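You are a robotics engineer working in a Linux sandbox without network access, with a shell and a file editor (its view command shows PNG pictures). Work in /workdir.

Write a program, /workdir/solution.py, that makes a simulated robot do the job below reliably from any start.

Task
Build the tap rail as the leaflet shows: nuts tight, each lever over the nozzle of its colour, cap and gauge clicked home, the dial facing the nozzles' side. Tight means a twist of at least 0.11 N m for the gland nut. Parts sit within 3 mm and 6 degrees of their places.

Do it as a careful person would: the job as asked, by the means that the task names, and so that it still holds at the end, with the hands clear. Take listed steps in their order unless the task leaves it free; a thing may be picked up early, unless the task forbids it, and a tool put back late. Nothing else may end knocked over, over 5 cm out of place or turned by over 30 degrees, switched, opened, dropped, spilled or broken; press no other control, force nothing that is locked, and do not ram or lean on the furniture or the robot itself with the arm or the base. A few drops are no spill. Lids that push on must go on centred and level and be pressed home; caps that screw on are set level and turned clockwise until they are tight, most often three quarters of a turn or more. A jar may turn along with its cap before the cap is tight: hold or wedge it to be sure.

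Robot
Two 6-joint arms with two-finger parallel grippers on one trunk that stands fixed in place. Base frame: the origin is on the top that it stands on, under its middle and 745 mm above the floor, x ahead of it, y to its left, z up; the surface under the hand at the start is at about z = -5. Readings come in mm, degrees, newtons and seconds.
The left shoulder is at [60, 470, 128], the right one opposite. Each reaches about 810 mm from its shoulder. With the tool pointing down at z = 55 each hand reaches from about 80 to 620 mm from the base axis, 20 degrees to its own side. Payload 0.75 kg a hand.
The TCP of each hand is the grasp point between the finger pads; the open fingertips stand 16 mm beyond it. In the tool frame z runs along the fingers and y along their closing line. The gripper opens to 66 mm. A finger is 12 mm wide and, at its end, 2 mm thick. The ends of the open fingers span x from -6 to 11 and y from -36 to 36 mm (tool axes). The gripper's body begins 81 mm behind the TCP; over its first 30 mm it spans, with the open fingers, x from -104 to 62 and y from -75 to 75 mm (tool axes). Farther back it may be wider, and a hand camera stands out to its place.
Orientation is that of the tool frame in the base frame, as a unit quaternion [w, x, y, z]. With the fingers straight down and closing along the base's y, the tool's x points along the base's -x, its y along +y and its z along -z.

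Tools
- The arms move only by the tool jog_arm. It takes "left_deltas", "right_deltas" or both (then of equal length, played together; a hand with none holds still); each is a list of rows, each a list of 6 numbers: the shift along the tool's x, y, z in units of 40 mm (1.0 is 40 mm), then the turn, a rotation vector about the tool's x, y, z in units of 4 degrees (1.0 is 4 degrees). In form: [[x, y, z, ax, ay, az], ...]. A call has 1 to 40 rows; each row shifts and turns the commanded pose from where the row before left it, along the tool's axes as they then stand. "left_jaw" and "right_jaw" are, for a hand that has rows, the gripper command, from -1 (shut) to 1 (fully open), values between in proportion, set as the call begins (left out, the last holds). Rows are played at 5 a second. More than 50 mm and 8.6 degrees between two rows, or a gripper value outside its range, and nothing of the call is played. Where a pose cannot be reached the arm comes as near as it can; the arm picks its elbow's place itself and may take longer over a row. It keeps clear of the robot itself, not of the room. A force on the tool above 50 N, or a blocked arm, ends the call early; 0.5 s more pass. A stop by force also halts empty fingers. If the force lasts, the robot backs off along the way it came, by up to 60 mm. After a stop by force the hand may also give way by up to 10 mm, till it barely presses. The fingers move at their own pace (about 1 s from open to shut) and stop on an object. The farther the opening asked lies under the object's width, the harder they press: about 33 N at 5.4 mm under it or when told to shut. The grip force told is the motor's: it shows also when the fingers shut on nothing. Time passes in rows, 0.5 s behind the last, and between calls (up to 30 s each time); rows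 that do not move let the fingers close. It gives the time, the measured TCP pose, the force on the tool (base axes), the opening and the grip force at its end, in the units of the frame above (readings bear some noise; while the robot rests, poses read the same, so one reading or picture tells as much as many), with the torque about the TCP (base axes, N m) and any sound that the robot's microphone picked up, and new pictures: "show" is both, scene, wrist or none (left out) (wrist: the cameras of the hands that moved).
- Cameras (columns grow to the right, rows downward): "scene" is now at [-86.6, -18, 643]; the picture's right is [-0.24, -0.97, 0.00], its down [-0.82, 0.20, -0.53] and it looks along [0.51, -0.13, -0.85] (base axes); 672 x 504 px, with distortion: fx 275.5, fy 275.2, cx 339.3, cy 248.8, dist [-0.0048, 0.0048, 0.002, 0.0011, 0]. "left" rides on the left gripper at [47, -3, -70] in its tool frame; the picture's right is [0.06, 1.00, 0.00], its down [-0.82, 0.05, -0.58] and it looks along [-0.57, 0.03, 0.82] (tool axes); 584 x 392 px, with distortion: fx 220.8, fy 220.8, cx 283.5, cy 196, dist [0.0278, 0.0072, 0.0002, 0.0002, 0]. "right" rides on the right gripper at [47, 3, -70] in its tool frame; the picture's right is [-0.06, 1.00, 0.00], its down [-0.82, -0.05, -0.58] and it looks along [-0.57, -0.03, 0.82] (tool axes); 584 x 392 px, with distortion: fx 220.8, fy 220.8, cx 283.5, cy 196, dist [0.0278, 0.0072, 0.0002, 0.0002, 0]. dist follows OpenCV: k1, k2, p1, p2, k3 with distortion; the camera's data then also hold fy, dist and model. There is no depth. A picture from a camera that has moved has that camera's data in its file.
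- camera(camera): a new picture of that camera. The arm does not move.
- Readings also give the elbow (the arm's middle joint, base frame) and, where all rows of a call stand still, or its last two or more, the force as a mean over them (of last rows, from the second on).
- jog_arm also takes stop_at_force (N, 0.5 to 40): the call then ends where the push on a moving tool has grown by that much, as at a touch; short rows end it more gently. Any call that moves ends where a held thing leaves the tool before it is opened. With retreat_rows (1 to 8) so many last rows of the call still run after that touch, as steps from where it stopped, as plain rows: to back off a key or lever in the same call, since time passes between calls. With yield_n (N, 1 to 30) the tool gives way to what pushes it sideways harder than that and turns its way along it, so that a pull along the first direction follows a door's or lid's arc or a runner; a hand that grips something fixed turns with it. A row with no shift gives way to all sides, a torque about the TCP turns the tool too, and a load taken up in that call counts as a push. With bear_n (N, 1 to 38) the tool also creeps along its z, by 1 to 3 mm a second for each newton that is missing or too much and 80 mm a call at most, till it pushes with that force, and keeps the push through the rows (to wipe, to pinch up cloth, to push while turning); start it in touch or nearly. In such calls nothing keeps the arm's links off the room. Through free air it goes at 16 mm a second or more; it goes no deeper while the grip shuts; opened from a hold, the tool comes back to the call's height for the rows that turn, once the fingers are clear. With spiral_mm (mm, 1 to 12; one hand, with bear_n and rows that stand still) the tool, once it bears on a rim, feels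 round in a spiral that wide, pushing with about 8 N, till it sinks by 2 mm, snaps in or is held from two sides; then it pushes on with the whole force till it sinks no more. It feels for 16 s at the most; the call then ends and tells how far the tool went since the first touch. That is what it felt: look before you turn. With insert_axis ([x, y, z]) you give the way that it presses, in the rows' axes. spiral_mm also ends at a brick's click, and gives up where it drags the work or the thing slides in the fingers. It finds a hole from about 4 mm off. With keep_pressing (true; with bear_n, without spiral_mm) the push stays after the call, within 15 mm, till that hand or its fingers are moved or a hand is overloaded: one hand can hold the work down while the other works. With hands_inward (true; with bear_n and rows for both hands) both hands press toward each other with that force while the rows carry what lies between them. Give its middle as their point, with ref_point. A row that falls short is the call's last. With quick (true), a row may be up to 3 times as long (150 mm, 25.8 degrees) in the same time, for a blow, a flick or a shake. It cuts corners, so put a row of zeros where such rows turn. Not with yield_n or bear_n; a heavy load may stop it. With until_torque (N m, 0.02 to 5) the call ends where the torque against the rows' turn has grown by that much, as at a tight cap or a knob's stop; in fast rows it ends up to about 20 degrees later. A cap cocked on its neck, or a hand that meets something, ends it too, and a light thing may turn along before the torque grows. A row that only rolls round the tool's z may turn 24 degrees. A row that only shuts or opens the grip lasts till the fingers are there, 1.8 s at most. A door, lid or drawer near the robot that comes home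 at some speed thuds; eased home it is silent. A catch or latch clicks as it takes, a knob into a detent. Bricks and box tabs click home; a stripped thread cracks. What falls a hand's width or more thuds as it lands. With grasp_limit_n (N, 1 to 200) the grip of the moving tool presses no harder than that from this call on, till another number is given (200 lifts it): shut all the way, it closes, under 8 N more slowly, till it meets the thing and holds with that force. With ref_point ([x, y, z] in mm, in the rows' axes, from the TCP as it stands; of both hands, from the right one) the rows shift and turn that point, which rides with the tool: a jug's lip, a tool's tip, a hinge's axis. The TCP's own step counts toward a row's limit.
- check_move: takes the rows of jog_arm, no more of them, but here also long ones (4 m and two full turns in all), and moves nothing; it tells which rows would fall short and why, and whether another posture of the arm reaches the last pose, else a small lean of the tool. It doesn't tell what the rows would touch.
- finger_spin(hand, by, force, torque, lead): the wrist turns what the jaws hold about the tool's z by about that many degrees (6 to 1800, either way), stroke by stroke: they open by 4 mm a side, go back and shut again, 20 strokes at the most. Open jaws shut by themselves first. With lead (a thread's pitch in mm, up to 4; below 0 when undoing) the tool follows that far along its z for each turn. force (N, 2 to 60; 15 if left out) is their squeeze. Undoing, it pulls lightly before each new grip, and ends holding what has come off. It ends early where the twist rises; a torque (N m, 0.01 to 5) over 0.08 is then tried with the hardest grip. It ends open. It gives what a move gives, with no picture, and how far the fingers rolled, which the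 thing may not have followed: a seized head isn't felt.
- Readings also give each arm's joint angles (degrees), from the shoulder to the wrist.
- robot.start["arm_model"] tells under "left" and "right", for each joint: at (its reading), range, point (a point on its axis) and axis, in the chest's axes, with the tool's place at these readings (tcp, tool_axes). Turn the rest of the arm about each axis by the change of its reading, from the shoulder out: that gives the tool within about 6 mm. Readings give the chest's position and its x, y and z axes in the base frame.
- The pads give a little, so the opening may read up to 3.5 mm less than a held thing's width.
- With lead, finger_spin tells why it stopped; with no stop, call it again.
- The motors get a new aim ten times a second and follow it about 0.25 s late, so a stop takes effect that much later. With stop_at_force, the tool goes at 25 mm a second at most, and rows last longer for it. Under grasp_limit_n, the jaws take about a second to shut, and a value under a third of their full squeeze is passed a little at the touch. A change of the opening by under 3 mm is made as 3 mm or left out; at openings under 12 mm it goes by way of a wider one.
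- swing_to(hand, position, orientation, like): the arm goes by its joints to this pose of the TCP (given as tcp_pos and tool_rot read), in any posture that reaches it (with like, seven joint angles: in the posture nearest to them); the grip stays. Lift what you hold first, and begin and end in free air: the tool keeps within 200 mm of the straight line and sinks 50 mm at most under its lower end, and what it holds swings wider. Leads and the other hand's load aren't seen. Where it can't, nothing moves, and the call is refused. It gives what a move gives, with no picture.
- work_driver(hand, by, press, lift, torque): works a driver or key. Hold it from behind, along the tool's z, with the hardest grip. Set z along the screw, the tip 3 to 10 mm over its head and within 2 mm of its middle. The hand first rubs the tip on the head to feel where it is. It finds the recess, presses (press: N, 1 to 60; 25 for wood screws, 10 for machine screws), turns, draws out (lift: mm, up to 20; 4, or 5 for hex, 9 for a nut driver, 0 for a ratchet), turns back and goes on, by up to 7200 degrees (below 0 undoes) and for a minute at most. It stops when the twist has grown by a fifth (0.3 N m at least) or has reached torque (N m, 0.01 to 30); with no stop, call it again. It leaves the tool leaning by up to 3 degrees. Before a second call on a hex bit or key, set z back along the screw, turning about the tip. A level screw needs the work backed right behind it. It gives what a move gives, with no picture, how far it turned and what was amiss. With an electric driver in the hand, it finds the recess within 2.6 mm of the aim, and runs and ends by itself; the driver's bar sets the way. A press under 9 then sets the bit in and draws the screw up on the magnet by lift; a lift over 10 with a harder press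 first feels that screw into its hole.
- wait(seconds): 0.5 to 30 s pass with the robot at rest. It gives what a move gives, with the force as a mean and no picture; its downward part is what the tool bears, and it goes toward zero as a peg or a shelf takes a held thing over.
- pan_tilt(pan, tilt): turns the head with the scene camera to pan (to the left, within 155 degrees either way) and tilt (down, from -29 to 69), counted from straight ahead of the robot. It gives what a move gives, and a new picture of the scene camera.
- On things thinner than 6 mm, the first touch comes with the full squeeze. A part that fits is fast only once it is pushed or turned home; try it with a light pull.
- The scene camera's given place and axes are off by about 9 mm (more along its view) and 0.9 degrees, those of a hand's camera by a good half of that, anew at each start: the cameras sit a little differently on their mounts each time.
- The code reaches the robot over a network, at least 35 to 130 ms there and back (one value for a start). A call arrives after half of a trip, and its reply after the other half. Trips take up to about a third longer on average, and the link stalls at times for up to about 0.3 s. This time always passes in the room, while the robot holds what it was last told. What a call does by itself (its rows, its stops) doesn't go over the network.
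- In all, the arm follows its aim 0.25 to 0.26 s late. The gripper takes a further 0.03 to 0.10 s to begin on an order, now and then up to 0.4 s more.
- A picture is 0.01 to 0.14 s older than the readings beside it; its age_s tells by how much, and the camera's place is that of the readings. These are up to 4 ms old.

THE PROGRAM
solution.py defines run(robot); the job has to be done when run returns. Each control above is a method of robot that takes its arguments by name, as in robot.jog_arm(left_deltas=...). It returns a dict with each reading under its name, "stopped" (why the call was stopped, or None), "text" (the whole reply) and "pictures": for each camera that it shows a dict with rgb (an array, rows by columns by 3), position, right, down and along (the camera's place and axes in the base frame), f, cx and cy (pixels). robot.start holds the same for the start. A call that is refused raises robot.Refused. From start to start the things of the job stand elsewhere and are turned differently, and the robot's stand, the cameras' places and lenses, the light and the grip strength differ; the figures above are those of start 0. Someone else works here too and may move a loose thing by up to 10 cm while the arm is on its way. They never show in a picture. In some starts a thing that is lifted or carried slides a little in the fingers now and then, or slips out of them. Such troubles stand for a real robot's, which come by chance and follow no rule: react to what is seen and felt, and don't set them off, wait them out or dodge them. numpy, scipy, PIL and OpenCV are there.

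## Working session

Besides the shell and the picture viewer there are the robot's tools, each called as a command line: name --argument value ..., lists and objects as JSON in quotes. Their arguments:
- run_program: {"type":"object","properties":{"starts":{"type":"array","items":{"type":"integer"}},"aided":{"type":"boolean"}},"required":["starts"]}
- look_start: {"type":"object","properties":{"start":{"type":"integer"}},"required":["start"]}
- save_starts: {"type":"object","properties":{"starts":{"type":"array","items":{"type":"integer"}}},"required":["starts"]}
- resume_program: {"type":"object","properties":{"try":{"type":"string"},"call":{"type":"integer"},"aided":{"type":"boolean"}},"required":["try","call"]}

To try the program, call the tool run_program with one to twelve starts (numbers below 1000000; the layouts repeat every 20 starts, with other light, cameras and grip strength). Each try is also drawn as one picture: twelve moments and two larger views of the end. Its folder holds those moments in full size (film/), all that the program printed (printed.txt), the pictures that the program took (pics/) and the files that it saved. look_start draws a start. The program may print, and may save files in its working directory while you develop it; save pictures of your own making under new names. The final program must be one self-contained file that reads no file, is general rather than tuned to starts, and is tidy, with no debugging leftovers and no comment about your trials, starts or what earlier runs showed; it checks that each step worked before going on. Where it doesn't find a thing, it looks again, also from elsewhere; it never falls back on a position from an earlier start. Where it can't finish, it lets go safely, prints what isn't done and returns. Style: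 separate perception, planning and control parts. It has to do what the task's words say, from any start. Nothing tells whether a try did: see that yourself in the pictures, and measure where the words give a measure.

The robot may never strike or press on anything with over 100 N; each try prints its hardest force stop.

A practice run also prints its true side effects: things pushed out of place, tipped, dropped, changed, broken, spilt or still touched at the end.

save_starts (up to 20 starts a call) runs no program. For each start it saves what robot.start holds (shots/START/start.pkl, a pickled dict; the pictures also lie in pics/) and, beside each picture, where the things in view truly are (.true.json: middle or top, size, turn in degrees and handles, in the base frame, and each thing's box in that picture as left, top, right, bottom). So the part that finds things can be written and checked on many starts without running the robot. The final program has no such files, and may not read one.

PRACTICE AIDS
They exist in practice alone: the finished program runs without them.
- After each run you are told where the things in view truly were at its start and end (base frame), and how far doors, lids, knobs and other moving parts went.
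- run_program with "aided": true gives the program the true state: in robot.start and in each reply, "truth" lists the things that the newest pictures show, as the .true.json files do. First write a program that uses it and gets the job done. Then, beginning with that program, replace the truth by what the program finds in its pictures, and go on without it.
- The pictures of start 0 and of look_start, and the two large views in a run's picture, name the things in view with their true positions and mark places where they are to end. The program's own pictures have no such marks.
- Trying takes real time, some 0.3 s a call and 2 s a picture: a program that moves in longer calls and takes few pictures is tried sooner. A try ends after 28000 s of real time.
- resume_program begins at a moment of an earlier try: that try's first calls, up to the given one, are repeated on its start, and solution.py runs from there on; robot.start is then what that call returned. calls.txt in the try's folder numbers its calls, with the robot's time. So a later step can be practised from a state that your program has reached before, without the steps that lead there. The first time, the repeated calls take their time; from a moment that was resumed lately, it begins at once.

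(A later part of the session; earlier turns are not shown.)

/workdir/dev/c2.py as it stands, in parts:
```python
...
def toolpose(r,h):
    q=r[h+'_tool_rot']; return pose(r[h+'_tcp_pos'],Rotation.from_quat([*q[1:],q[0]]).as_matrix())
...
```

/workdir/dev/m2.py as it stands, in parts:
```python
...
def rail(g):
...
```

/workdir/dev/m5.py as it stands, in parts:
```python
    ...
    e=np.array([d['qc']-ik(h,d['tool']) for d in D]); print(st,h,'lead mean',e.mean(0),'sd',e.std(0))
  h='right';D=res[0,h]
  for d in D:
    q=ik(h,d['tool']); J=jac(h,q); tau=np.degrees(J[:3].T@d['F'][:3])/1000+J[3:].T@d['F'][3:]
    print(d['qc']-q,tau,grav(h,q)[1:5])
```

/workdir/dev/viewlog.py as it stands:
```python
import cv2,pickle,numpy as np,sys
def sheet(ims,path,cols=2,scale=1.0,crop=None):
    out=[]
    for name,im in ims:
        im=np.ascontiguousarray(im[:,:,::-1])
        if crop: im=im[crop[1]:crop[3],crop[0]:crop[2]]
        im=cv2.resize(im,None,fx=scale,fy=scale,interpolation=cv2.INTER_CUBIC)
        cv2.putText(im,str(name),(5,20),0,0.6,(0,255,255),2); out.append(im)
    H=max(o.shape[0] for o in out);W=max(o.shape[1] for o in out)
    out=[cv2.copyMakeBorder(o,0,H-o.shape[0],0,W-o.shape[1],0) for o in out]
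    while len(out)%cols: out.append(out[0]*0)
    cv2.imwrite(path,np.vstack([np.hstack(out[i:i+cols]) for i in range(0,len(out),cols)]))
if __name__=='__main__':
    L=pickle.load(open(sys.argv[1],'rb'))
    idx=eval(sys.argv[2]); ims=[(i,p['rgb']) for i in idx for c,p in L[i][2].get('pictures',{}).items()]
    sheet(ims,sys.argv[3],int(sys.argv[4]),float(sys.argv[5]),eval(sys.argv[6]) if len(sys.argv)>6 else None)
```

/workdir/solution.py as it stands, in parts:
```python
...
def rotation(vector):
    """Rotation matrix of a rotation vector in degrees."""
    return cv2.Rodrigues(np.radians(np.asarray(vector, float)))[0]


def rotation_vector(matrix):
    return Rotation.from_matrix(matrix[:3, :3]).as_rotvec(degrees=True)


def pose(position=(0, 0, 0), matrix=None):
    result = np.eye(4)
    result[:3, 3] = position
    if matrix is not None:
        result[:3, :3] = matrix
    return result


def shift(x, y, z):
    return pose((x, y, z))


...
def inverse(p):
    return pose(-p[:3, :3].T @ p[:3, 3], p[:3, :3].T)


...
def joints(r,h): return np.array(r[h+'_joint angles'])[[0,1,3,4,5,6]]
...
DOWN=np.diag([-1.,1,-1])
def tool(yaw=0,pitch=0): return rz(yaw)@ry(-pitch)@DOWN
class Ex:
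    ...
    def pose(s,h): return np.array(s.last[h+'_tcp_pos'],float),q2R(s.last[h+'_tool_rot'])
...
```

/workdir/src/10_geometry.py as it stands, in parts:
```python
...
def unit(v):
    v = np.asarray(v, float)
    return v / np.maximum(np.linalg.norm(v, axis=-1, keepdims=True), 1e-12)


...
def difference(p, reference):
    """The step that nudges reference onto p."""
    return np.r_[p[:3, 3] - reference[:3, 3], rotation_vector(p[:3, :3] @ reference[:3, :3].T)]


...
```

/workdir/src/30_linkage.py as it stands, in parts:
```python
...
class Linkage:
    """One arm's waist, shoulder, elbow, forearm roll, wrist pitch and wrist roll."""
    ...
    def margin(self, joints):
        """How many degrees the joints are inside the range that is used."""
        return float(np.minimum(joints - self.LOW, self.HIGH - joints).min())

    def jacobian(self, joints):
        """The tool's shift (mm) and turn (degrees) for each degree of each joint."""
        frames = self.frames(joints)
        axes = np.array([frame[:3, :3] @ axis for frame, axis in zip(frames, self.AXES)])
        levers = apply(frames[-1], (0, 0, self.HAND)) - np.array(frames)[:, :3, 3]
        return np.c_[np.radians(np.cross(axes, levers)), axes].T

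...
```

View /workdir/v/a.png

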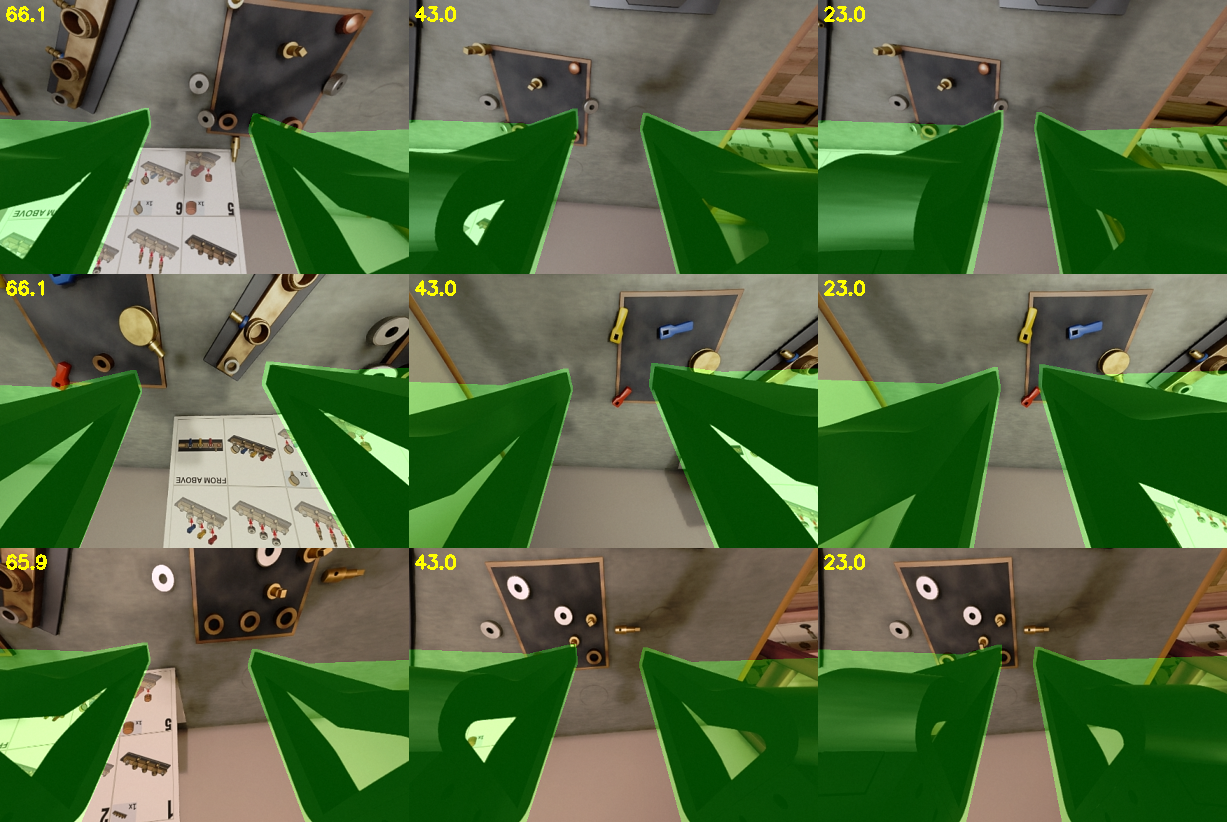

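```bash
cd /workdir && cat > dev/logbot.py <<'E'


import pickle, time, os
class LogBot:
    """dev only: records every call"""
    def __init__(s,robot):
        s._r=robot; s.start=robot.start; s.Refused=robot.Refused; s.log=[('start',{},robot.start)]; s.notes=[]
    def __getattr__(s,name):
        f=getattr(s._r,name)
        def g(**k):
            r=f(**k); s.log.append((name,k,r)); return r
        return g
    def note(s,*a): s.notes.append((len(s.log)-1,)+a)
    def save(s):
        pickle.dump(s.log,open('log.pkl','wb')); pickle.dump(s.notes,open('notes.pkl','wb'))
np.set_printoptions(suppress=True,linewidth=200,precision=2)
E
cat > dev/build.sh <<'E'
#!/bin/sh
# build.sh [extra dev files]
cd /workdir; cat src/*.py > solution.py
for f in "$@"; do cat dev/$f >> solution.py; done
python -c "import ast;ast.parse(open('/workdir/solution.py').read())" && wc -l solution.py
E
chmod +x dev/build.sh
cat > dev/e4.py <<'E'

def read_pose(r,h):
    w,x,y,z=r[h+'_tool_rot']; return pose(r[h+'_tcp_pos'],Rotation.from_quat([x,y,z,w]).as_matrix())
def run(robot):
    b=LogBot(robot); rng=np.random.default_rng(0)
    tr={t['name']:t for t in robot.start['truth']}; rail=tr['tap rail']; z0=rail['foot_top_z'][0]
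    aim={}; K={h:Linkage(h) for h in('left','right')}
    def send(h,qs,tag='',**k):
        rows=[];P=K[h].tool(aim[h])
        for q in qs:
            N=K[h].tool(q); d=inverse(P)@N; rows.append([float(v) for v in np.r_[d[:3,3]/40,rotation_vector(d)/4]]); P=N
        for i in range(0,len(rows),40): r=b.jog_arm(**{h+'_deltas':rows[i:i+40]},**k)
        aim[h]=qs[-1]; q=K[h].joints(read_pose(r,h)); b.note(h,tag,aim[h].copy(),q,np.r_[r.get(h+'_mean force',r[h+'_ft_force']),r[h+'_wrist_torque']])
        if r['stopped']: print(r['stopped'])
        return q
    def goq(h,q,n=None,tag='',still=2,**k):
        d=q-aim[h]; n=n or int(np.abs(d).max()/2.5)+2
        return send(h,[aim[h]+d*(i+1)/n for i in range(n)]+[q]*still,tag,**k)
    try:
        for h in K:
            P=pose((250,-400*K[h].sign,280),DOWN); b.swing_to(hand=h,position=[float(v) for v in P[:3,3]],orientation=[0,0,1,0]); aim[h]=K[h].joints(P)
        b.pan_tilt(pan=0,tilt=58)
        for h in K:
            s=K[h].sign
            for p,yaw in [((250,-400*s,130),0),((400,-300*s,130),60),((280,-100*s,130),-70),((250,30*s,130),20)]:
                q0=K[h].joints(pose(p,rotation(Z*yaw)@DOWN)); goq(h,q0,tag='go')
                for sg,n in ((1,6),(-1,6),(1,2),(-1,2)):
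                    goq(h,q0+sg*np.array([1,2,1.5,1,1,1]),n,tag=f'big{sg}')
                    for j in range(3): goq(h,aim[h]+sg*.15,1,tag=f'small{sg}',still=0 if j<2 else 2)
            P=pose((rail['centre'][0],rail['centre'][1],z0+54+17+25),DOWN); 
            # press on the middle boss with half shut fingers
            if K[h].margin(K[h].joints(P))>0:
                goq(h,K[h].joints(shift(0,0,40)@P),**{h+'_jaw':-.33}); 
                for dz in (-10,-20,-25,-30,-35,-45,-55,-65,-45,-20,40): goq(h,K[h].joints(shift(0,0,dz)@P),n=5,tag=f'press{dz}',still=4)
            goq(h,K[h].joints(pose((250,-400*s,280),DOWN)),**{h+'_jaw':1})
    finally: b.save()
E
dev/build.sh logbot.py e4.py
```

```text
599 solution.py
```

run_program --starts '[0,7]' --aided true

```text
start 0: the program ran to its end; ended at 279 s after 168 calls; force stops 1, the hardest at 55 N; side effects: none; picture: runs/006_start0/film.png
truly, at the start (base frame, mm): tap rail middle [255.0, -63.0, 22.0], turned 158.0 degrees; taper plug middle [369.0, 226.0, 32.0], turned 14.0 degrees; red tap lever middle [239.0, -352.0, 12.0], turned 134.0 degrees; taper plug middle [187.0, 124.0, 32.0], turned -41.0 degrees; yellow tap lever middle [336.0, -438.0, 11.0], turned 45.0 degrees; taper plug middle [358.0, 332.0, 22.0], turned -125.0 degrees; blue tap lever middle [303.0, -324.0, 12.0], turned -6.0 degrees; gland nut middle [357.0, 129.0, 12.0], turned 130.0 degrees; gland nut middle [246.0, 317.0, 12.0], turned -12.0 degrees; gland nut middle [265.0, 168.0, 12.0], turned -83.0 degrees; blanking cap middle [198.0, 294.0, 15.0], turned 74.0 degrees; pressure gauge middle [282.0, -255.0, 16.0], turned 65.0 degrees; tap rail parts board middle [260.0, 221.0, 8.0], turned -89.0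 degrees; tap rail leaflet middle [528.0, -64.0, 127.0], turned -87.0 degrees; tap rail parts board middle [274.0, -347.0, 7.0], turned -75.0 degrees
truly, at the end (base frame, mm): tap rail middle [255.0, -63.0, 22.0], turned 158.0 degrees; taper plug middle [369.0, 226.0, 32.0], turned 14.0 degrees; red tap lever middle [239.0, -352.0, 12.0], turned 134.0 degrees; taper plug middle [187.0, 124.0, 32.0], turned -41.0 degrees; yellow tap lever middle [336.0, -438.0, 11.0], turned 45.0 degrees; taper plug middle [358.0, 332.0, 22.0], turned -125.0 degrees; blue tap lever middle [303.0, -324.0, 12.0], turned -6.0 degrees; gland nut middle [357.0, 129.0, 12.0], turned 130.0 degrees; gland nut middle [246.0, 317.0, 12.0], turned -12.0 degrees; gland nut middle [265.0, 168.0, 12.0], turned -83.0 degrees; blanking cap middle [198.0, 294.0, 15.0], turned 74.0 degrees; pressure gauge middle [282.0, -255.0, 16.0], turned 65.0 degrees; tap rail parts board middle [274.0, -347.0, 7.0], turned -75.0 degrees; tap rail parts board middle [260.0, 221.0, 8.0], turned -89.0 degrees
stopped in row 6 (right hand): the force on the tool passed its limit at 55 N (the readings are from after the stop); the commanded pose is now the measured one

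start 7: the program ran to its end; ended at 256 s after 156 calls; force stops 1, the hardest at 58 N; side effects: none; picture: runs/006_start7/film.png
truly, at the start (base frame, mm): tap rail middle [329.0, -65.0, 23.0], turned -97.0 degrees; taper plug middle [413.0, 177.0, 33.0], turned -180.0 degrees; red tap lever middle [365.0, -416.0, 13.0], turned 156.0 degrees; taper plug middle [473.0, 226.0, 5.0], turned -106.0 degrees; yellow tap lever middle [437.0, -411.0, 10.0], turned 40.0 degrees; taper plug middle [400.0, 218.0, 33.0], turned -54.0 degrees; blue tap lever middle [406.0, -272.0, 13.0], turned -66.0 degrees; gland nut middle [291.0, 295.0, 13.0], turned -13.0 degrees; gland nut middle [213.0, 212.0, 9.0], turned -104.0 degrees; gland nut middle [303.0, 167.0, 13.0], turned -33.0 degrees; blanking cap middle [238.0, 319.0, 16.0], turned -93.0 degrees; pressure gauge middle [235.0, -279.0, 17.0], turned 2.0 degrees; tap rail parts board middle [331.0, 220.0, 9.0], turned -91.0 degrees; tap rail leaflet middle [578.0, -55.0, 128.0], turned -85.0 degrees; tap rail parts board middle [319.0, -340.0, 8.0], turned -91.0 degrees
truly, at the end (base frame, mm): tap rail middle [331.0, -62.0, 23.0], turned -97.0 degrees; taper plug middle [413.0, 177.0, 33.0], turned -180.0 degrees; red tap lever middle [365.0, -416.0, 13.0], turned 156.0 degrees; taper plug middle [473.0, 226.0, 5.0], turned -106.0 degrees; yellow tap lever middle [437.0, -411.0, 10.0], turned 40.0 degrees; taper plug middle [400.0, 218.0, 33.0], turned -54.0 degrees; blue tap lever middle [406.0, -272.0, 13.0], turned -66.0 degrees; gland nut middle [291.0, 295.0, 13.0], turned -13.0 degrees; gland nut middle [213.0, 212.0, 9.0], turned -104.0 degrees; gland nut middle [303.0, 167.0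, 13.0], turned -33.0 degrees; blanking cap middle [238.0, 319.0, 16.0], turned -93.0 degrees; pressure gauge middle [235.0, -279.0, 17.0], turned 2.0 degrees; tap rail parts board middle [319.0, -340.0, 8.0], turned -91.0 degrees; tap rail parts board middle [331.0, 220.0, 9.0], turned -91.0 degrees
stopped in row 5 (right hand): the force on the tool passed its limit at 58 N (the readings are from after the stop); the commanded pose is now the measured one
```

```bash
cd /workdir/dev && cat > t.py <<'E'
from c2 import *
N=pickle.load(open('../runs/006_start0/notes.pkl','rb'))
for i,h,tag,aim,q,F in N:
    if h=='left' and not tag.startswith('press') and i>40: continue
    if h=='right' and not tag.startswith('press') and i<130: continue
    K=Linkage(h); J=K.jacobian(q); tau=np.degrees(J[:3].T@F[:3])/1000+J[3:].T@F[3:]
    print(i,h[0],f'{tag:9}',aim-q,'tau',tau,'F',F[:3].round(0),K.tool(q)[:3,3].round(1) if tag[:2] in('pr','go') else '')
E
python t.py
```

```text
4 l go        [-0.15  0.21 -0.25  0.12 -0.28 -0.42] tau [-0.07 -0.27 -0.89 -0.14 -0.12 -0.01] F [ 1. -1.  2.] [247.9 400.9 129.5]
5 l big1      [ 0.21 -0.2  -0.01  0.04  0.02  0.06] tau [-0.04 -0.42 -0.68 -0.04 -0.3   0.01] F [ 1. -0.  1.] 
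6 l small1    [ 0.23  0.04 -0.18  0.11  0.26  0.24] tau [-0.13 -0.39 -1.4  -0.16 -0.72  0.  ] F [ 3. -2.  1.] 
7 l small1    [ 0.15 -0.11 -0.03 -0.06  0.13  0.14] tau [-0.02 -0.32 -0.35 -0.08 -0.21 -0.02] F [-0. -0.  0.] 
8 l small1    [ 0.    0.08 -0.27  0.18  0.3  -0.02] tau [-0.1  -0.37 -0.9  -0.15 -0.2  -0.03] F [ 1. -1.  2.] 
9 l big-1     [-0.29 -0.74 -0.94 -0.17 -0.07 -0.31] tau [0.02 0.59 0.68 0.13 0.13 0.07] F [ 0.  0. -2.] 
10 l small-1   [-0.3  -0.81 -0.99 -0.35 -0.03 -0.32] tau [ 0.2   0.55  0.42  0.22 -0.04  0.02] F [ 1.  1. -2.] 
11 l small-1   [-0.1  -0.95 -0.77 -0.31 -0.11 -0.17] tau [-0.05  0.64  0.54  0.07  0.02  0.04] F [ 1. -0. -2.] 
12 l small-1   [-0.14 -0.73 -0.83 -0.32 -0.17 -0.13] tau [0.06 0.68 0.79 0.11 0.15 0.04] F [ 0.  0. -2.] 
13 l big1      [ 0.38  0.17 -0.2   0.2   0.49  0.31] tau [-0.   -0.37 -0.58 -0.12 -0.26 -0.04] F [ 0. -0.  1.] 
14 l small1    [ 0.36  0.02 -0.12  0.04  0.42  0.39] tau [-0.04 -0.58 -1.   -0.09 -0.26 -0.03] F [ 1. -1.  2.] 
15 l small1    [ 0.6  -0.03  0.01 -0.13  0.32  0.62] tau [-0.01 -0.46 -0.81  0.01 -0.33 -0.  ] F [ 1. -0.  1.] 
16 l small1    [ 0.28 -0.36  0.03 -0.03  0.36  0.21] tau [ 0.01 -0.39 -0.59 -0.02 -0.08 -0.01] F [ 0. -0.  2.] 
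17 l big-1     [-0.38 -0.98 -0.46 -0.09 -0.52 -0.3 ] tau [0.06 0.66 0.63 0.11 0.09 0.04] F [ 1.  0. -2.] 
18 l small-1   [ 0.05 -0.94 -0.62 -0.33 -0.37  0.15] tau [-0.02  0.76  0.76  0.04  0.07  0.  ] F [ 1. -0. -3.] 
19 l small-1   [-0.07 -0.9  -0.62 -0.39 -0.46  0.12] tau [ 0.02  0.59  0.56  0.12 -0.02  0.02] F [ 1. -0. -2.] 
20 l small-1   [ 0.09 -0.77 -0.8  -0.14 -0.33  0.16] tau [0.01 0.55 0.57 0.08 0.07 0.  ] F [ 0. -0. -2.] 
21 l go        [-0.11 -0.19 -0.9  -0.03  0.01 -0.1 ] tau [0.06 0.42 1.72 0.07 1.06 0.03] F [-4.  2. -1.] [396.3 302.8 124.3]
22 l big1      [ 0.15 -0.24 -0.42  0.04  0.37  0.12] tau [ 0.03 -0.52 -0.18 -0.05 -0.04  0.  ] F [-1.  0.  1.] 
23 l small1    [ 0.09 -0.23 -0.29  0.27  0.61  0.18] tau [-0.26 -0.36 -0.37 -0.16 -0.18 -0.02] F [-0. -1.  1.] 
24 l small1    [ 0.19 -0.13 -0.24  0.04  0.6   0.25] tau [-0.1  -1.02 -1.05 -0.03 -0.33  0.01] F [ 1. -1.  2.] 
25 l small1    [ 0.28 -0.27 -0.13 -0.02  0.38  0.47] tau [-0.18 -0.65 -0.48 -0.15 -0.14 -0.03] F [-0. -0.  1.] 
26 l big-1     [-0.01 -1.5  -0.59 -0.08 -0.38 -0.02] tau [ 0.13  0.99  0.57  0.13 -0.09  0.02] F [ 1.  0. -2.] 
27 l small-1   [-0.17 -1.66 -0.39 -0.11 -0.27 -0.16] tau [ 0.05  0.71 -0.35  0.03 -0.46 -0.  ] F [ 3. -1. -1.] 
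28 l small-1   [-0.09 -1.74 -0.39 -0.08 -0.34 -0.13] tau [-0.05  1.11  0.83  0.05  0.06  0.03] F [ 0. -0. -3.] 
29 l small-1   [-0.18 -1.75 -0.5  -0.08 -0.22 -0.27] tau [ 0.01  1.03  0.31  0.07 -0.16  0.03] F [ 2. -1. -2.] 
30 l big1      [ 0.34 -0.26 -0.16  0.3   0.66  0.37] tau [-0.15 -0.76 -0.62 -0.16 -0.19 -0.03] F [-0. -0.  2.] 
31 l small1    [ 0.42 -0.43 -0.13  0.17  0.46  0.55] tau [ 0.11 -0.66 -0.7   0.04 -0.24 -0.03] F [ 1. -0.  1.] 
32 l small1    [ 0.52 -0.24 -0.2   0.01  0.56  0.65] tau [-0.16 -0.9  -0.8  -0.11 -0.23 -0.02] F [ 0. -1.  2.] 
33 l small1    [ 0.2  -0.28 -0.03  0.21  0.43  0.32] tau [-0.19 -0.68 -0.5  -0.02 -0.12 -0.  ] F [-0. -0.  1.] 
34 l big-1     [-0.12 -1.18 -0.79 -0.21 -0.7  -0.09] tau [ 0.04  1.08  0.57  0.07  0.01 -0.  ] F [ 1. -0. -2.] 
35 l small-1   [-0.03 -1.28 -0.94 -0.31 -0.39 -0.12] tau [0.05 1.14 0.7  0.1  0.04 0.06] F [ 1. -0. -2.] 
36 l small-1   [-0.15 -1.26 -0.84  0.05 -0.18 -0.13] tau [ 0.14  0.75  0.01  0.08 -0.26  0.02] F [ 2. -1. -2.] 
37 l small-1   [ 0.   -1.3  -0.83 -0.01  0.01  0.15] tau [ 0.16  0.83  0.26  0.05 -0.2   0.01] F [ 1. -0. -2.] 
39 l go        [-0.18 -0.49 -0.71  0.17  0.28  0.3 ] tau [ 0.17 -0.06  0.49  0.09  0.57  0.01] F [-0.  2.  1.] [279.4 102.5 122.7]
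40 l big1      [ 0.07 -0.68 -0.12  0.07  0.16  0.2 ] tau [-0.12 -0.53  0.02 -0.1   0.12 -0.02] F [-1.  1.  1.] 
75 l press-10  [ 0.18 -2.3   0.62 -0.13 -0.35  0.06] tau [-0.15 -2.61 -3.92 -0.05 -2.93 -0.04] F [  5. -15.   3.] [253.3 -62.2  61.5]
76 l press-20  [ 0.19 -1.88  1.76 -0.14 -0.92  0.08] tau [-0.04 -3.32 -2.55  0.01 -0.86 -0.01] F [ 2. -5.  6.] [254.  -64.5  61.5]
77 l press-25  [ 0.19 -1.31  1.6  -0.09 -0.87  0.08] tau [-0.28 -6.86 -4.9  -0.05 -1.31 -0.01] F [ 2. -8. 12.] [254.  -64.8  61.4]
78 l press-30  [ 0.19 -0.86  1.73 -0.12 -1.19  0.08] tau [-0.2  -6.48 -3.27  0.01  0.34  0.02] F [-0. -0. 12.] [254.  -64.7  61.5]
79 l press-35  [ 0.2   0.03  1.02 -0.14 -0.75  0.09] tau [-0.03 -9.2  -5.69  0.03 -0.74 -0.01] F [ 2. -5. 16.] [254.  -64.7  61.6]
80 l press-45  [ 0.22  0.99  1.12 -0.16 -1.2   0.23] tau [ -0.11 -13.62  -6.66   0.03   0.88  -0.06] F [-1.  1. 25.] [254.  -64.9  61.7]
81 l press-55  [ 0.2   1.8   1.51 -0.11 -1.93  0.55] tau [ -0.22 -18.63  -8.56   0.03   1.8   -0.1 ] F [-2.  5. 35.] [254.1 -65.2  61.7]
82 l press-65  [ 0.2   2.69  1.76 -0.14 -2.45  0.78] tau [ -0.2  -23.97 -10.85   0.03   2.42  -0.1 ] F [-3.  7. 45.] [254.5 -65.9  61.8]
83 l press-45  [ 0.16  1.17  0.77 -0.05 -0.7   0.62] tau [ -0.06 -10.35  -2.19   0.04   3.67  -0.09] F [-6. 17. 21.] [254.4 -65.4  61.6]
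84 l press-20  [ 0.13 -0.79 -0.36 -0.03  0.06 -0.09] tau [ 0.1   1.37  2.86  0.03  2.33 -0.02] F [-4. 12. -1.] [253.2 -61.6  61.3]
85 l press40   [ 0.25 -0.81 -0.48 -0.22  0.02 -0.03] tau [-0.09  1.14  1.84 -0.06  1.84  0.02] F [-4. 10. -2.] [253.  -62.6 120.6]
130 r small-1   [ 0.02 -2.08 -0.56 -0.23 -0.05 -0.06] tau [ 0.05  1.39  0.72  0.13 -0.1   0.05] F [ 0.  1. -3.] 
131 r big1      [ 0.17 -0.85  1.12  0.21 -0.42  0.  ] tau [-0.12 -0.91 -0.85 -0.14 -0.28 -0.03] F [1. 0. 2.] 
132 r small1    [ 0.35 -0.87  1.09  0.09 -0.24  0.18] tau [-0.44 -0.88 -0.93 -0.27 -0.34 -0.01] F [2. 0. 2.] 
133 r small1    [ 0.32 -1.05  1.01  0.13 -0.56  0.28] tau [-0.13  0.18  0.56 -0.18  0.23 -0.05] F [-0. -2. -1.] 
134 r small1    [ 0.31 -0.9   0.5   0.23 -0.08  0.29] tau [-0.03 -0.63 -1.04 -0.05 -0.31 -0.  ] F [1. 2. 2.] 
135 r big-1     [ 0.71 -2.21 -0.25 -0.08 -0.25  0.12] tau [-0.09  1.28  0.34  0.06 -0.29  0.04] F [ 1.  2. -3.] 
136 r small-1   [ 0.53 -2.3  -0.2  -0.22 -0.31  0.1 ] tau [ 0.36  1.91  1.18  0.24 -0.18  0.03] F [-1.  1. -5.] 
137 r small-1   [ 0.42 -2.06 -0.24 -0.34 -0.28  0.24] tau [-0.08  0.68 -0.46  0.06 -0.63  0.03] F [ 2.  3. -1.] 
138 r small-1   [ 0.24 -1.9  -0.35 -0.23 -0.21  0.16] tau [ 0.03  1.21  0.07  0.08 -0.42  0.  ] F [ 2.  3. -2.] 
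139 r go        [ 0.5  -0.32 -0.94 -0.08  0.28  0.09] tau [-0.34  1.4   2.93 -0.21  2.13  0.  ] F [ -3. -11.  -3.] [253.3  26.3 122.1]
140 r big1      [ 0.25 -0.95  0.84  0.18 -0.37  0.31] tau [ 0.03 -0.63 -0.06 -0.07  0.22 -0.01] F [-1. -2.  1.] 
141 r small1    [ 0.28 -0.85  0.41  0.04 -0.26  0.23] tau [-0.2  -0.09  0.94 -0.15  0.91 -0.02] F [-1. -5.  0.] 
142 r small1    [ 0.17 -0.68 -0.24  0.15  0.25  0.26] tau [-0.12  0.31  0.99 -0.14  0.75 -0.  ] F [-1. -4. -0.] 
143 r small1    [ 0.15 -0.64 -0.    0.17  0.12 -0.23] tau [ 0.09 -0.71 -0.57 -0.01 -0.2   0.01] F [0. 1. 1.] 
144 r big-1     [-0.05 -2.58  0.3  -0.02 -0.53 -0.21] tau [ 0.12  1.58  0.76  0.07 -0.19 -0.02] F [-0.  0. -3.] 
145 r small-1   [-0.15 -2.69  0.3  -0.1  -0.56 -0.2 ] tau [-0.25  0.87 -0.72 -0.01 -1.2   0.02] F [ 3.  6. -1.] 
146 r small-1   [-0.06 -2.83  0.39 -0.18 -0.64 -0.22] tau [ 0.16  0.25 -0.97  0.12 -1.09 -0.01] F [ 2.  6. -0.] 
147 r small-1   [-0.02 -2.94  0.69 -0.33 -0.86 -0.17] tau [-0.03  1.77  0.8   0.02 -0.26  0.02] F [ 0.  1. -4.] 
148 r big1      [-0.   -0.61  0.15  0.22 -0.12  0.17] tau [ 0.07 -0.52  0.01 -0.01  0.21  0.01] F [-1. -2.  1.] 
149 r small1    [ 0.19 -0.46  0.12  0.26  0.16  0.14] tau [-0.14 -1.07 -0.71 -0.14  0.    0.01] F [1. 1. 2.] 
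150 r small1    [ 0.32 -0.66  0.21  0.1  -0.12  0.29] tau [-0.28 -1.05 -1.06 -0.16 -0.38 -0.02] F [2. 2. 2.] 
151 r small1    [ 0.32 -0.66  0.15  0.21 -0.03  0.41] tau [-0.06 -1.04 -1.01 -0.08 -0.39 -0.  ] F [1. 2. 2.] 
152 r big-1     [ 0.34 -2.9   0.59 -0.3  -0.94  0.17] tau [ 0.08  1.33  0.47  0.09 -0.24  0.02] F [ 0.  2. -2.] 
153 r small-1   [ 0.16 -2.91  0.69 -0.3  -0.85  0.  ] tau [ 0.21  1.26  0.59  0.13 -0.11 -0.01] F [-0.  1. -2.] 
154 r small-1   [ 0.23 -3.03  0.99 -0.41 -0.91  0.07] tau [ 0.24  1.66  0.96  0.15 -0.02  0.02] F [-1. -0. -3.] 
155 r small-1   [ 0.14 -2.73  0.93 -0.29 -0.74 -0.12] tau [ 0.17 -0.17 -2.28  0.1  -2.24  0.05] F [ 4. 11.  1.] 
156 r           [ 0.22 -2.34  0.69 -0.13 -0.46  0.48] tau [ 0.11 -0.1  -2.36 -0.03 -1.64 -0.03] F [4. 8. 0.] 
157 r press-10  [ 0.25 -0.44  0.38 -0.17 -0.4   0.31] tau [ 0.02 -1.03 -0.95 -0.07 -0.11 -0.02] F [1. 1. 2.] [256.4 -63.4  79.4]
158 r press-20  [ 0.28 -0.56  0.58 -0.17 -0.48  0.34] tau [ 0.01 -1.09 -0.88 -0.09 -0.03 -0.03] F [0. 1. 3.] [256.9 -62.9  69.4]
159 r press-25  [ 0.28 -0.53  0.56 -0.17 -0.48  0.34] tau [-0.04 -1.77 -0.84 -0.08  0.28 -0.04] F [-0. -1.  4.] [256.8 -63.   64.5]
160 r press-30  [ 0.24 -0.16  0.97 -0.11 -1.11  0.28] tau [-0.05 -6.65 -3.75 -0.06  0.34 -0.08] F [-0. -1. 15.] [256.9 -62.5  64.4]
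161 r press-35  [ 0.28  0.45  0.96 -0.22 -1.26  0.48] tau [ 0.12 -8.72 -3.86  0.02  1.19 -0.12] F [-2. -5. 20.] [257.  -62.3  64.2]
162 r press-45  [ 0.19  1.45  1.43 -0.21 -1.96  0.51] tau [  0.25 -14.46  -6.47   0.02   2.34  -0.05] F [-4. -7. 35.] [257.1 -60.6  64.3]
163 r press-55  [ 0.2   2.66  1.65 -0.26 -2.77  0.41] tau [-0.19 -0.28 -0.23 -0.12 -0.04 -0.01] F [0. 0. 1.] [257.1 -60.3  64.8]
164 r press-65  [ 0.12  3.61  2.07 -0.19 -3.48  0.31] tau [ 0.12 -6.33 -3.34  0.04  0.64  0.08] F [-1. -1. 15.] [257.5 -58.6  64.3]
165 r press-45  [ 0.19  1.81  1.47 -0.22 -2.87  0.38] tau [ 0.06  1.3   1.12  0.01  0.13 -0.02] F [-1. -1. -3.] [255.9 -62.9  67.3]
166 r press-20  [ 0.14  1.38  1.52 -0.21 -2.74  0.44] tau [-0.07  1.57  0.8  -0.02 -0.24  0.01] F [ 0.  0. -4.] [255.2 -63.5  89.3]
167 r press40   [ 0.17  0.41  2.37 -0.31 -2.68  0.45] tau [ 0.01  1.59  0.7  -0.   -0.39 -0.02] F [ 0.  1. -4.] [255.7 -62.2 146.5]
168 r           [ 4.01 -0.29  3.74 -2.25 -2.32  3.56] tau [ 0.06 -0.1  -1.56  0.1  -0.98  0.01] F [4. 2. 3.] 
```

```bash
cd /workdir/dev && cat > t.py <<'E'
from c2 import *
N=pickle.load(open('../runs/006_start0/notes.pkl','rb'));L=pickle.load(open('../runs/006_start0/log.pkl','rb'))
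last=None
for i,h,tag,aim,q,F in N:
    K=Linkage(h); r=L[i][2]; s=K.sign; qr=np.array(r[h+'_joint angles'])[[0,1,3,4,5,6]]*[s,1,1,s,1,s]
    P=toolpose(r,h)
    if (h=='left' and (20<i<38 or 55<i<74)): print(i,h[0],f'{tag:9}',qr,aim-qr,'ik-read',q-qr,'cart',difference(K.tool(aim),P)[:3], )
E
python t.py
```

```text
21 l go        [-26.4   6.8 101.7  -0.   72.6 -86.3] [-0.17 -0.26 -0.88  0.    0.04 -0.27] ik-read [-0.05 -0.07  0.02  0.03  0.03 -0.16] cart [ 3.7 -2.8  5.7]
22 l big1      [-25.7   8.8 102.7   0.9  73.2 -85.7] [ 0.13 -0.26 -0.38  0.1   0.44  0.13] ik-read [-0.02 -0.02  0.04  0.06  0.07  0.02] cart [1.44 0.56 3.58]
23 l small1    [-25.5   9.  102.7   0.9  73.2 -85.5] [ 0.08 -0.31 -0.23  0.25  0.59  0.08] ik-read [-0.01 -0.08  0.06 -0.02 -0.02 -0.1 ] cart [0.23 1.58 2.98]
24 l small1    [-25.4   9.1 102.7   1.2  73.5 -85.5] [ 0.13 -0.26 -0.08  0.1   0.44  0.23] ik-read [-0.06 -0.13  0.15  0.06 -0.16 -0.02] cart [-0.1   1.6   2.09]
25 l small1    [-25.4   9.3 102.8   1.4  73.8 -85.5] [ 0.28 -0.31 -0.03  0.05  0.29  0.38] ik-read [ 0.   -0.04  0.09  0.07 -0.09 -0.09] cart [0.26 1.81 2.42]
26 l big-1     [-27.5   6.1  99.8  -1.   72.  -87.4] [-0.07 -1.56 -0.48  0.   -0.36 -0.17] ik-read [-0.05 -0.05  0.11  0.08  0.03 -0.14] cart [ 3.16 -2.05 13.39]
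27 l small-1   [-27.5   6.1  99.5  -1.1  71.7 -87.5] [-0.22 -1.71 -0.33 -0.05 -0.21 -0.22] ik-read [-0.04 -0.04  0.06  0.06  0.06 -0.05] cart [ 1.28 -2.43 13.47]
28 l small-1   [-27.7   6.1  99.3  -1.4  71.7 -87.6] [-0.17 -1.86 -0.28  0.1  -0.36 -0.27] ik-read [-0.08 -0.12  0.11  0.18 -0.01 -0.14] cart [ 1.78 -1.9  14.06]
29 l small-1   [-27.8   5.9  99.3  -1.4  71.4 -87.7] [-0.22 -1.81 -0.43 -0.05 -0.21 -0.32] ik-read [-0.03 -0.05  0.07  0.03  0.01 -0.05] cart [ 1.48 -2.48 14.77]
30 l big1      [-25.9   8.9 102.4   0.7  73.  -85.9] [ 0.33 -0.36 -0.08  0.3   0.64  0.33] ik-read [-0.   -0.1   0.07  0.   -0.02 -0.04] cart [0.14 3.46 2.58]
31 l small1    [-25.8   9.2 102.5   0.9  73.3 -85.9] [ 0.38 -0.51 -0.03  0.25  0.49  0.48] ik-read [-0.04 -0.08  0.09  0.08  0.03 -0.06] cart [0.73 3.28 3.48]
32 l small1    [-25.7   9.2 102.7   1.3  73.4 -85.8] [ 0.43 -0.36 -0.08 -0.    0.54  0.53] ik-read [-0.09 -0.12  0.11 -0.01 -0.02 -0.11] cart [0.7  3.4  2.59]
33 l small1    [-25.3   9.3 102.7   1.2  73.7 -85.3] [ 0.18 -0.31  0.07  0.25  0.39  0.18] ik-read [-0.02 -0.02  0.1   0.04 -0.04 -0.13] cart [-0.24  2.31  2.12]
34 l big-1     [-27.4   5.8 100.   -0.9  72.3 -87.3] [-0.17 -1.26 -0.68 -0.1  -0.66 -0.27] ik-read [-0.05 -0.08  0.11  0.11  0.04 -0.18] cart [ 4.56 -4.05 12.29]
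35 l small-1   [-27.7   5.8 100.   -0.9  71.9 -87.6] [-0.02 -1.41 -0.83 -0.25 -0.41 -0.12] ik-read [ 0.02 -0.13  0.11  0.06 -0.02  0.  ] cart [ 4.28 -3.63 13.77]
36 l small-1   [-27.7   5.5  99.8  -1.4  71.5 -87.7] [-0.17 -1.26 -0.78  0.1  -0.16 -0.17] ik-read [-0.01  0.01  0.06  0.05  0.02 -0.04] cart [ 3.28 -2.7  13.16]
37 l small-1   [-28.    5.5  99.6  -1.5  71.2 -88.1] [-0.02 -1.41 -0.73  0.05 -0.01  0.08] ik-read [-0.02 -0.1   0.09  0.06 -0.02 -0.07] cart [ 2.98 -1.58 13.37]
57 l go        [-69.1  39.8  50.3  -0.   91.1 -88.9] [-0.09 -0.94 -0.25  0.   -0.01 -0.29] ik-read [-0.05 -0.19  0.25 -0.01 -0.09 -0.06] cart [ 0.2 -1.5  9.6]
58 l big1      [-68.4  41.4  51.4   0.8  91.8 -88.3] [ 0.21 -0.54  0.15  0.2   0.29  0.11] ik-read [-0.02 -0.1   0.21  0.03 -0.09 -0.07] cart [2.12 1.81 4.51]
59 l small1    [-68.1  41.8  52.    0.9  92.2 -88. ] [ 0.06 -0.79 -0.3   0.25  0.04 -0.04] ik-read [ 0.   -0.15  0.18  0.02 -0.01 -0.06] cart [ 1.95 -1.31  8.24]
60 l small1    [-68.   41.8  52.    1.1  92.3 -87.9] [ 0.11 -0.64 -0.15  0.2   0.09  0.01] ik-read [-0.01 -0.1   0.15  0.08 -0.07  0.05] cart [ 1.67 -0.23  6.49]
61 l small1    [-67.8  42.2  52.1   1.1  92.6 -87.7] [ 0.06 -0.89 -0.1   0.35 -0.06 -0.04] ik-read [-0.04 -0.   -0.02  0.07  0.14 -0.  ] cart [ 2.28 -0.73  8.45]
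62 l big-1     [-70.   39.3  49.1  -1.1  90.1 -90. ] [-0.19 -2.44 -0.55  0.1  -0.01 -0.19] ik-read [-0.01 -0.12  0.09  0.01 -0.02 -0.06] cart [-0.9  -1.74 25.43]
63 l small-1   [-70.1  39.3  48.5  -1.1  90.1 -90.1] [-0.24 -2.59 -0.1  -0.05 -0.16 -0.24] ik-read [ 0.04 -0.21  0.27  0.01 -0.21 -0.02] cart [-2.63 -1.13 24.63]
64 l small-1   [-70.4  39.   48.4  -1.1  89.7 -90.4] [-0.09 -2.44 -0.15 -0.2   0.09 -0.09] ik-read [-0.05 -0.08  0.16  0.04 -0.02 -0.13] cart [-1.27 -0.1  24.14]
65 l small-1   [-70.4  38.9  48.4  -1.6  89.5 -90.4] [-0.24 -2.49 -0.3   0.15  0.14 -0.24] ik-read [-0.04 -0.13  0.22  0.03  0.01 -0.12] cart [-1.42 -0.67 25.26]
66 l big1      [-68.1  41.8  51.4   0.9  92.  -88.2] [-0.09 -0.94  0.15  0.1   0.09  0.01] ik-read [-0.05 -0.01  0.05  0.09  0.05 -0.01] cart [-0.38 -0.09  8.11]
67 l small1    [-68.1  41.8  51.8   0.9  91.9 -88. ] [ 0.06 -0.79 -0.1   0.25  0.34 -0.04] ik-read [-0.04 -0.04  0.13  0.03 -0.04 -0.09] cart [1.45 0.69 8.14]
68 l small1    [-68.   42.2  51.9   1.1  92.5 -87.8] [ 0.11 -1.04 -0.05  0.2  -0.11 -0.09] ik-read [ 0.04 -0.07  0.06  0.07 -0.04 -0.03] cart [ 1.47 -0.73  9.39]
69 l small1    [-67.9  42.2  51.9   1.3  92.5 -87.7] [ 0.16 -0.89  0.1   0.15  0.04 -0.04] ik-read [ 0.02 -0.19  0.23  0.1  -0.14 -0.05] cart [1.38 0.27 7.15]
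70 l big-1     [-70.1  39.3  49.3  -0.8  90.1 -90.1] [-0.09 -2.44 -0.75 -0.2  -0.01 -0.09] ik-read [-0.03 -0.19  0.41 -0.02 -0.29 -0.08] cart [-0.4  -2.44 27.53]
71 l small-1   [-70.1  39.3  49.   -0.9  89.9 -90.2] [-0.24 -2.59 -0.6  -0.25  0.04 -0.14] ik-read [-0.06 -0.16  0.13 -0.02 -0.1  -0.01] cart [-2.03 -1.83 27.03]
72 l small-1   [-70.2  39.3  48.4  -1.5  89.9 -90.2] [-0.29 -2.74 -0.15  0.2  -0.11 -0.29] ik-read [ 0.   -0.18  0.26  0.04 -0.1  -0.08] cart [-1.97 -1.1  26.54]
73 l small-1   [-70.4  39.3  47.7  -1.5  90.  -90.4] [-0.24 -2.89  0.4   0.05 -0.36 -0.24] ik-read [ 0.   -0.1   0.    0.06  0.08 -0.09] cart [-2.52  0.03 24.56]
```

```bash
cd /workdir && python - <<'E'
s=open('dev/e4.py').read()
a=s.index("        b.pan_tilt"); 
s=s[:a]+'''        h='right'
        q0=K[h].joints(pose((60,20,150),DOWN)); q0=K[h].joints(pose((300,-60,150),DOWN)); goq(h,q0,tag='go')
        for i in range(4): send(h,[aim[h]],'zero')
        rad=unit(K[h].tool(q0)[:3,3]*[1,1,0]-K[h].shoulder*[1,1,0]); tan=np.cross(Z,rad)
        for name,d in(('tan',tan*.3),('down',-Z*.6),('rad',rad*.4)):
            for i in range(22): send(h,[K[h].joints(pose(d)@K[h].tool(aim[h]))],name)
        for i in range(4): send(h,[aim[h]],'zero')
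        for i in range(14): send(h,[aim[h]+[0,0,0,.1,.1,0]],'wrist')
        for i in range(8): goq(h,K[h].joints(pose(-Z*3)@K[h].tool(aim[h])),n=3,tag='down3',still=0)
    finally: b.save()
'''
open('dev/e5.py','w').write(s)
E
dev/build.sh logbot.py e5.py
```

```text
594 solution.py
```

run_program --starts '[0]' --aided true

```text
start 0: the program ran to its end; ended at 85 s after 99 calls; force stops 0; side effects: none; picture: runs/007_start0/film.png
truly, at the start (base frame, mm): tap rail middle [255.0, -63.0, 22.0], turned 158.0 degrees; taper plug middle [369.0, 226.0, 32.0], turned 14.0 degrees; red tap lever middle [239.0, -352.0, 12.0], turned 134.0 degrees; taper plug middle [187.0, 124.0, 32.0], turned -41.0 degrees; yellow tap lever middle [336.0, -438.0, 11.0], turned 45.0 degrees; taper plug middle [358.0, 332.0, 22.0], turned -125.0 degrees; blue tap lever middle [303.0, -324.0, 12.0], turned -6.0 degrees; gland nut middle [357.0, 129.0, 12.0], turned 130.0 degrees; gland nut middle [246.0, 317.0, 12.0], turned -12.0 degrees; gland nut middle [265.0, 168.0, 12.0], turned -83.0 degrees; blanking cap middle [198.0, 294.0, 15.0], turned 74.0 degrees; pressure gauge middle [282.0, -255.0, 16.0], turned 65.0 degrees; tap rail parts board middle [260.0, 221.0, 8.0], turned -89.0 degrees; tap rail leaflet middle [528.0, -64.0, 127.0], turned -87.0 degrees; tap rail parts board middle [274.0, -347.0, 7.0], turned -75.0 degrees
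truly, at the end (base frame, mm): tap rail middle [255.0, -63.0, 22.0], turned 158.0 degrees; taper plug middle [369.0, 226.0, 32.0], turned 14.0 degrees; red tap lever middle [239.0, -352.0, 12.0], turned 134.0 degrees; taper plug middle [187.0, 124.0, 32.0], turned -41.0 degrees; yellow tap lever middle [336.0, -438.0, 11.0], turned 45.0 degrees; taper plug middle [358.0, 332.0, 22.0], turned -125.0 degrees; blue tap lever middle [303.0, -324.0, 12.0], turned -6.0 degrees; gland nut middle [357.0, 129.0, 12.0], turned 130.0 degrees; gland nut middle [246.0, 317.0, 12.0], turned -12.0 degrees; gland nut middle [265.0, 168.0, 12.0], turned -83.0 degrees; blanking cap middle [198.0, 294.0, 15.0], turned 74.0 degrees; pressure gauge middle [282.0, -255.0, 16.0], turned 65.0 degrees; tap rail leaflet middle [528.0, -64.0, 127.0], turned -87.0 degrees; tap rail parts board middle [260.0, 221.0, 8.0], turned -89.0 degrees; tap rail parts board middle [274.0, -347.0, 7.0], turned -75.0 degrees
```

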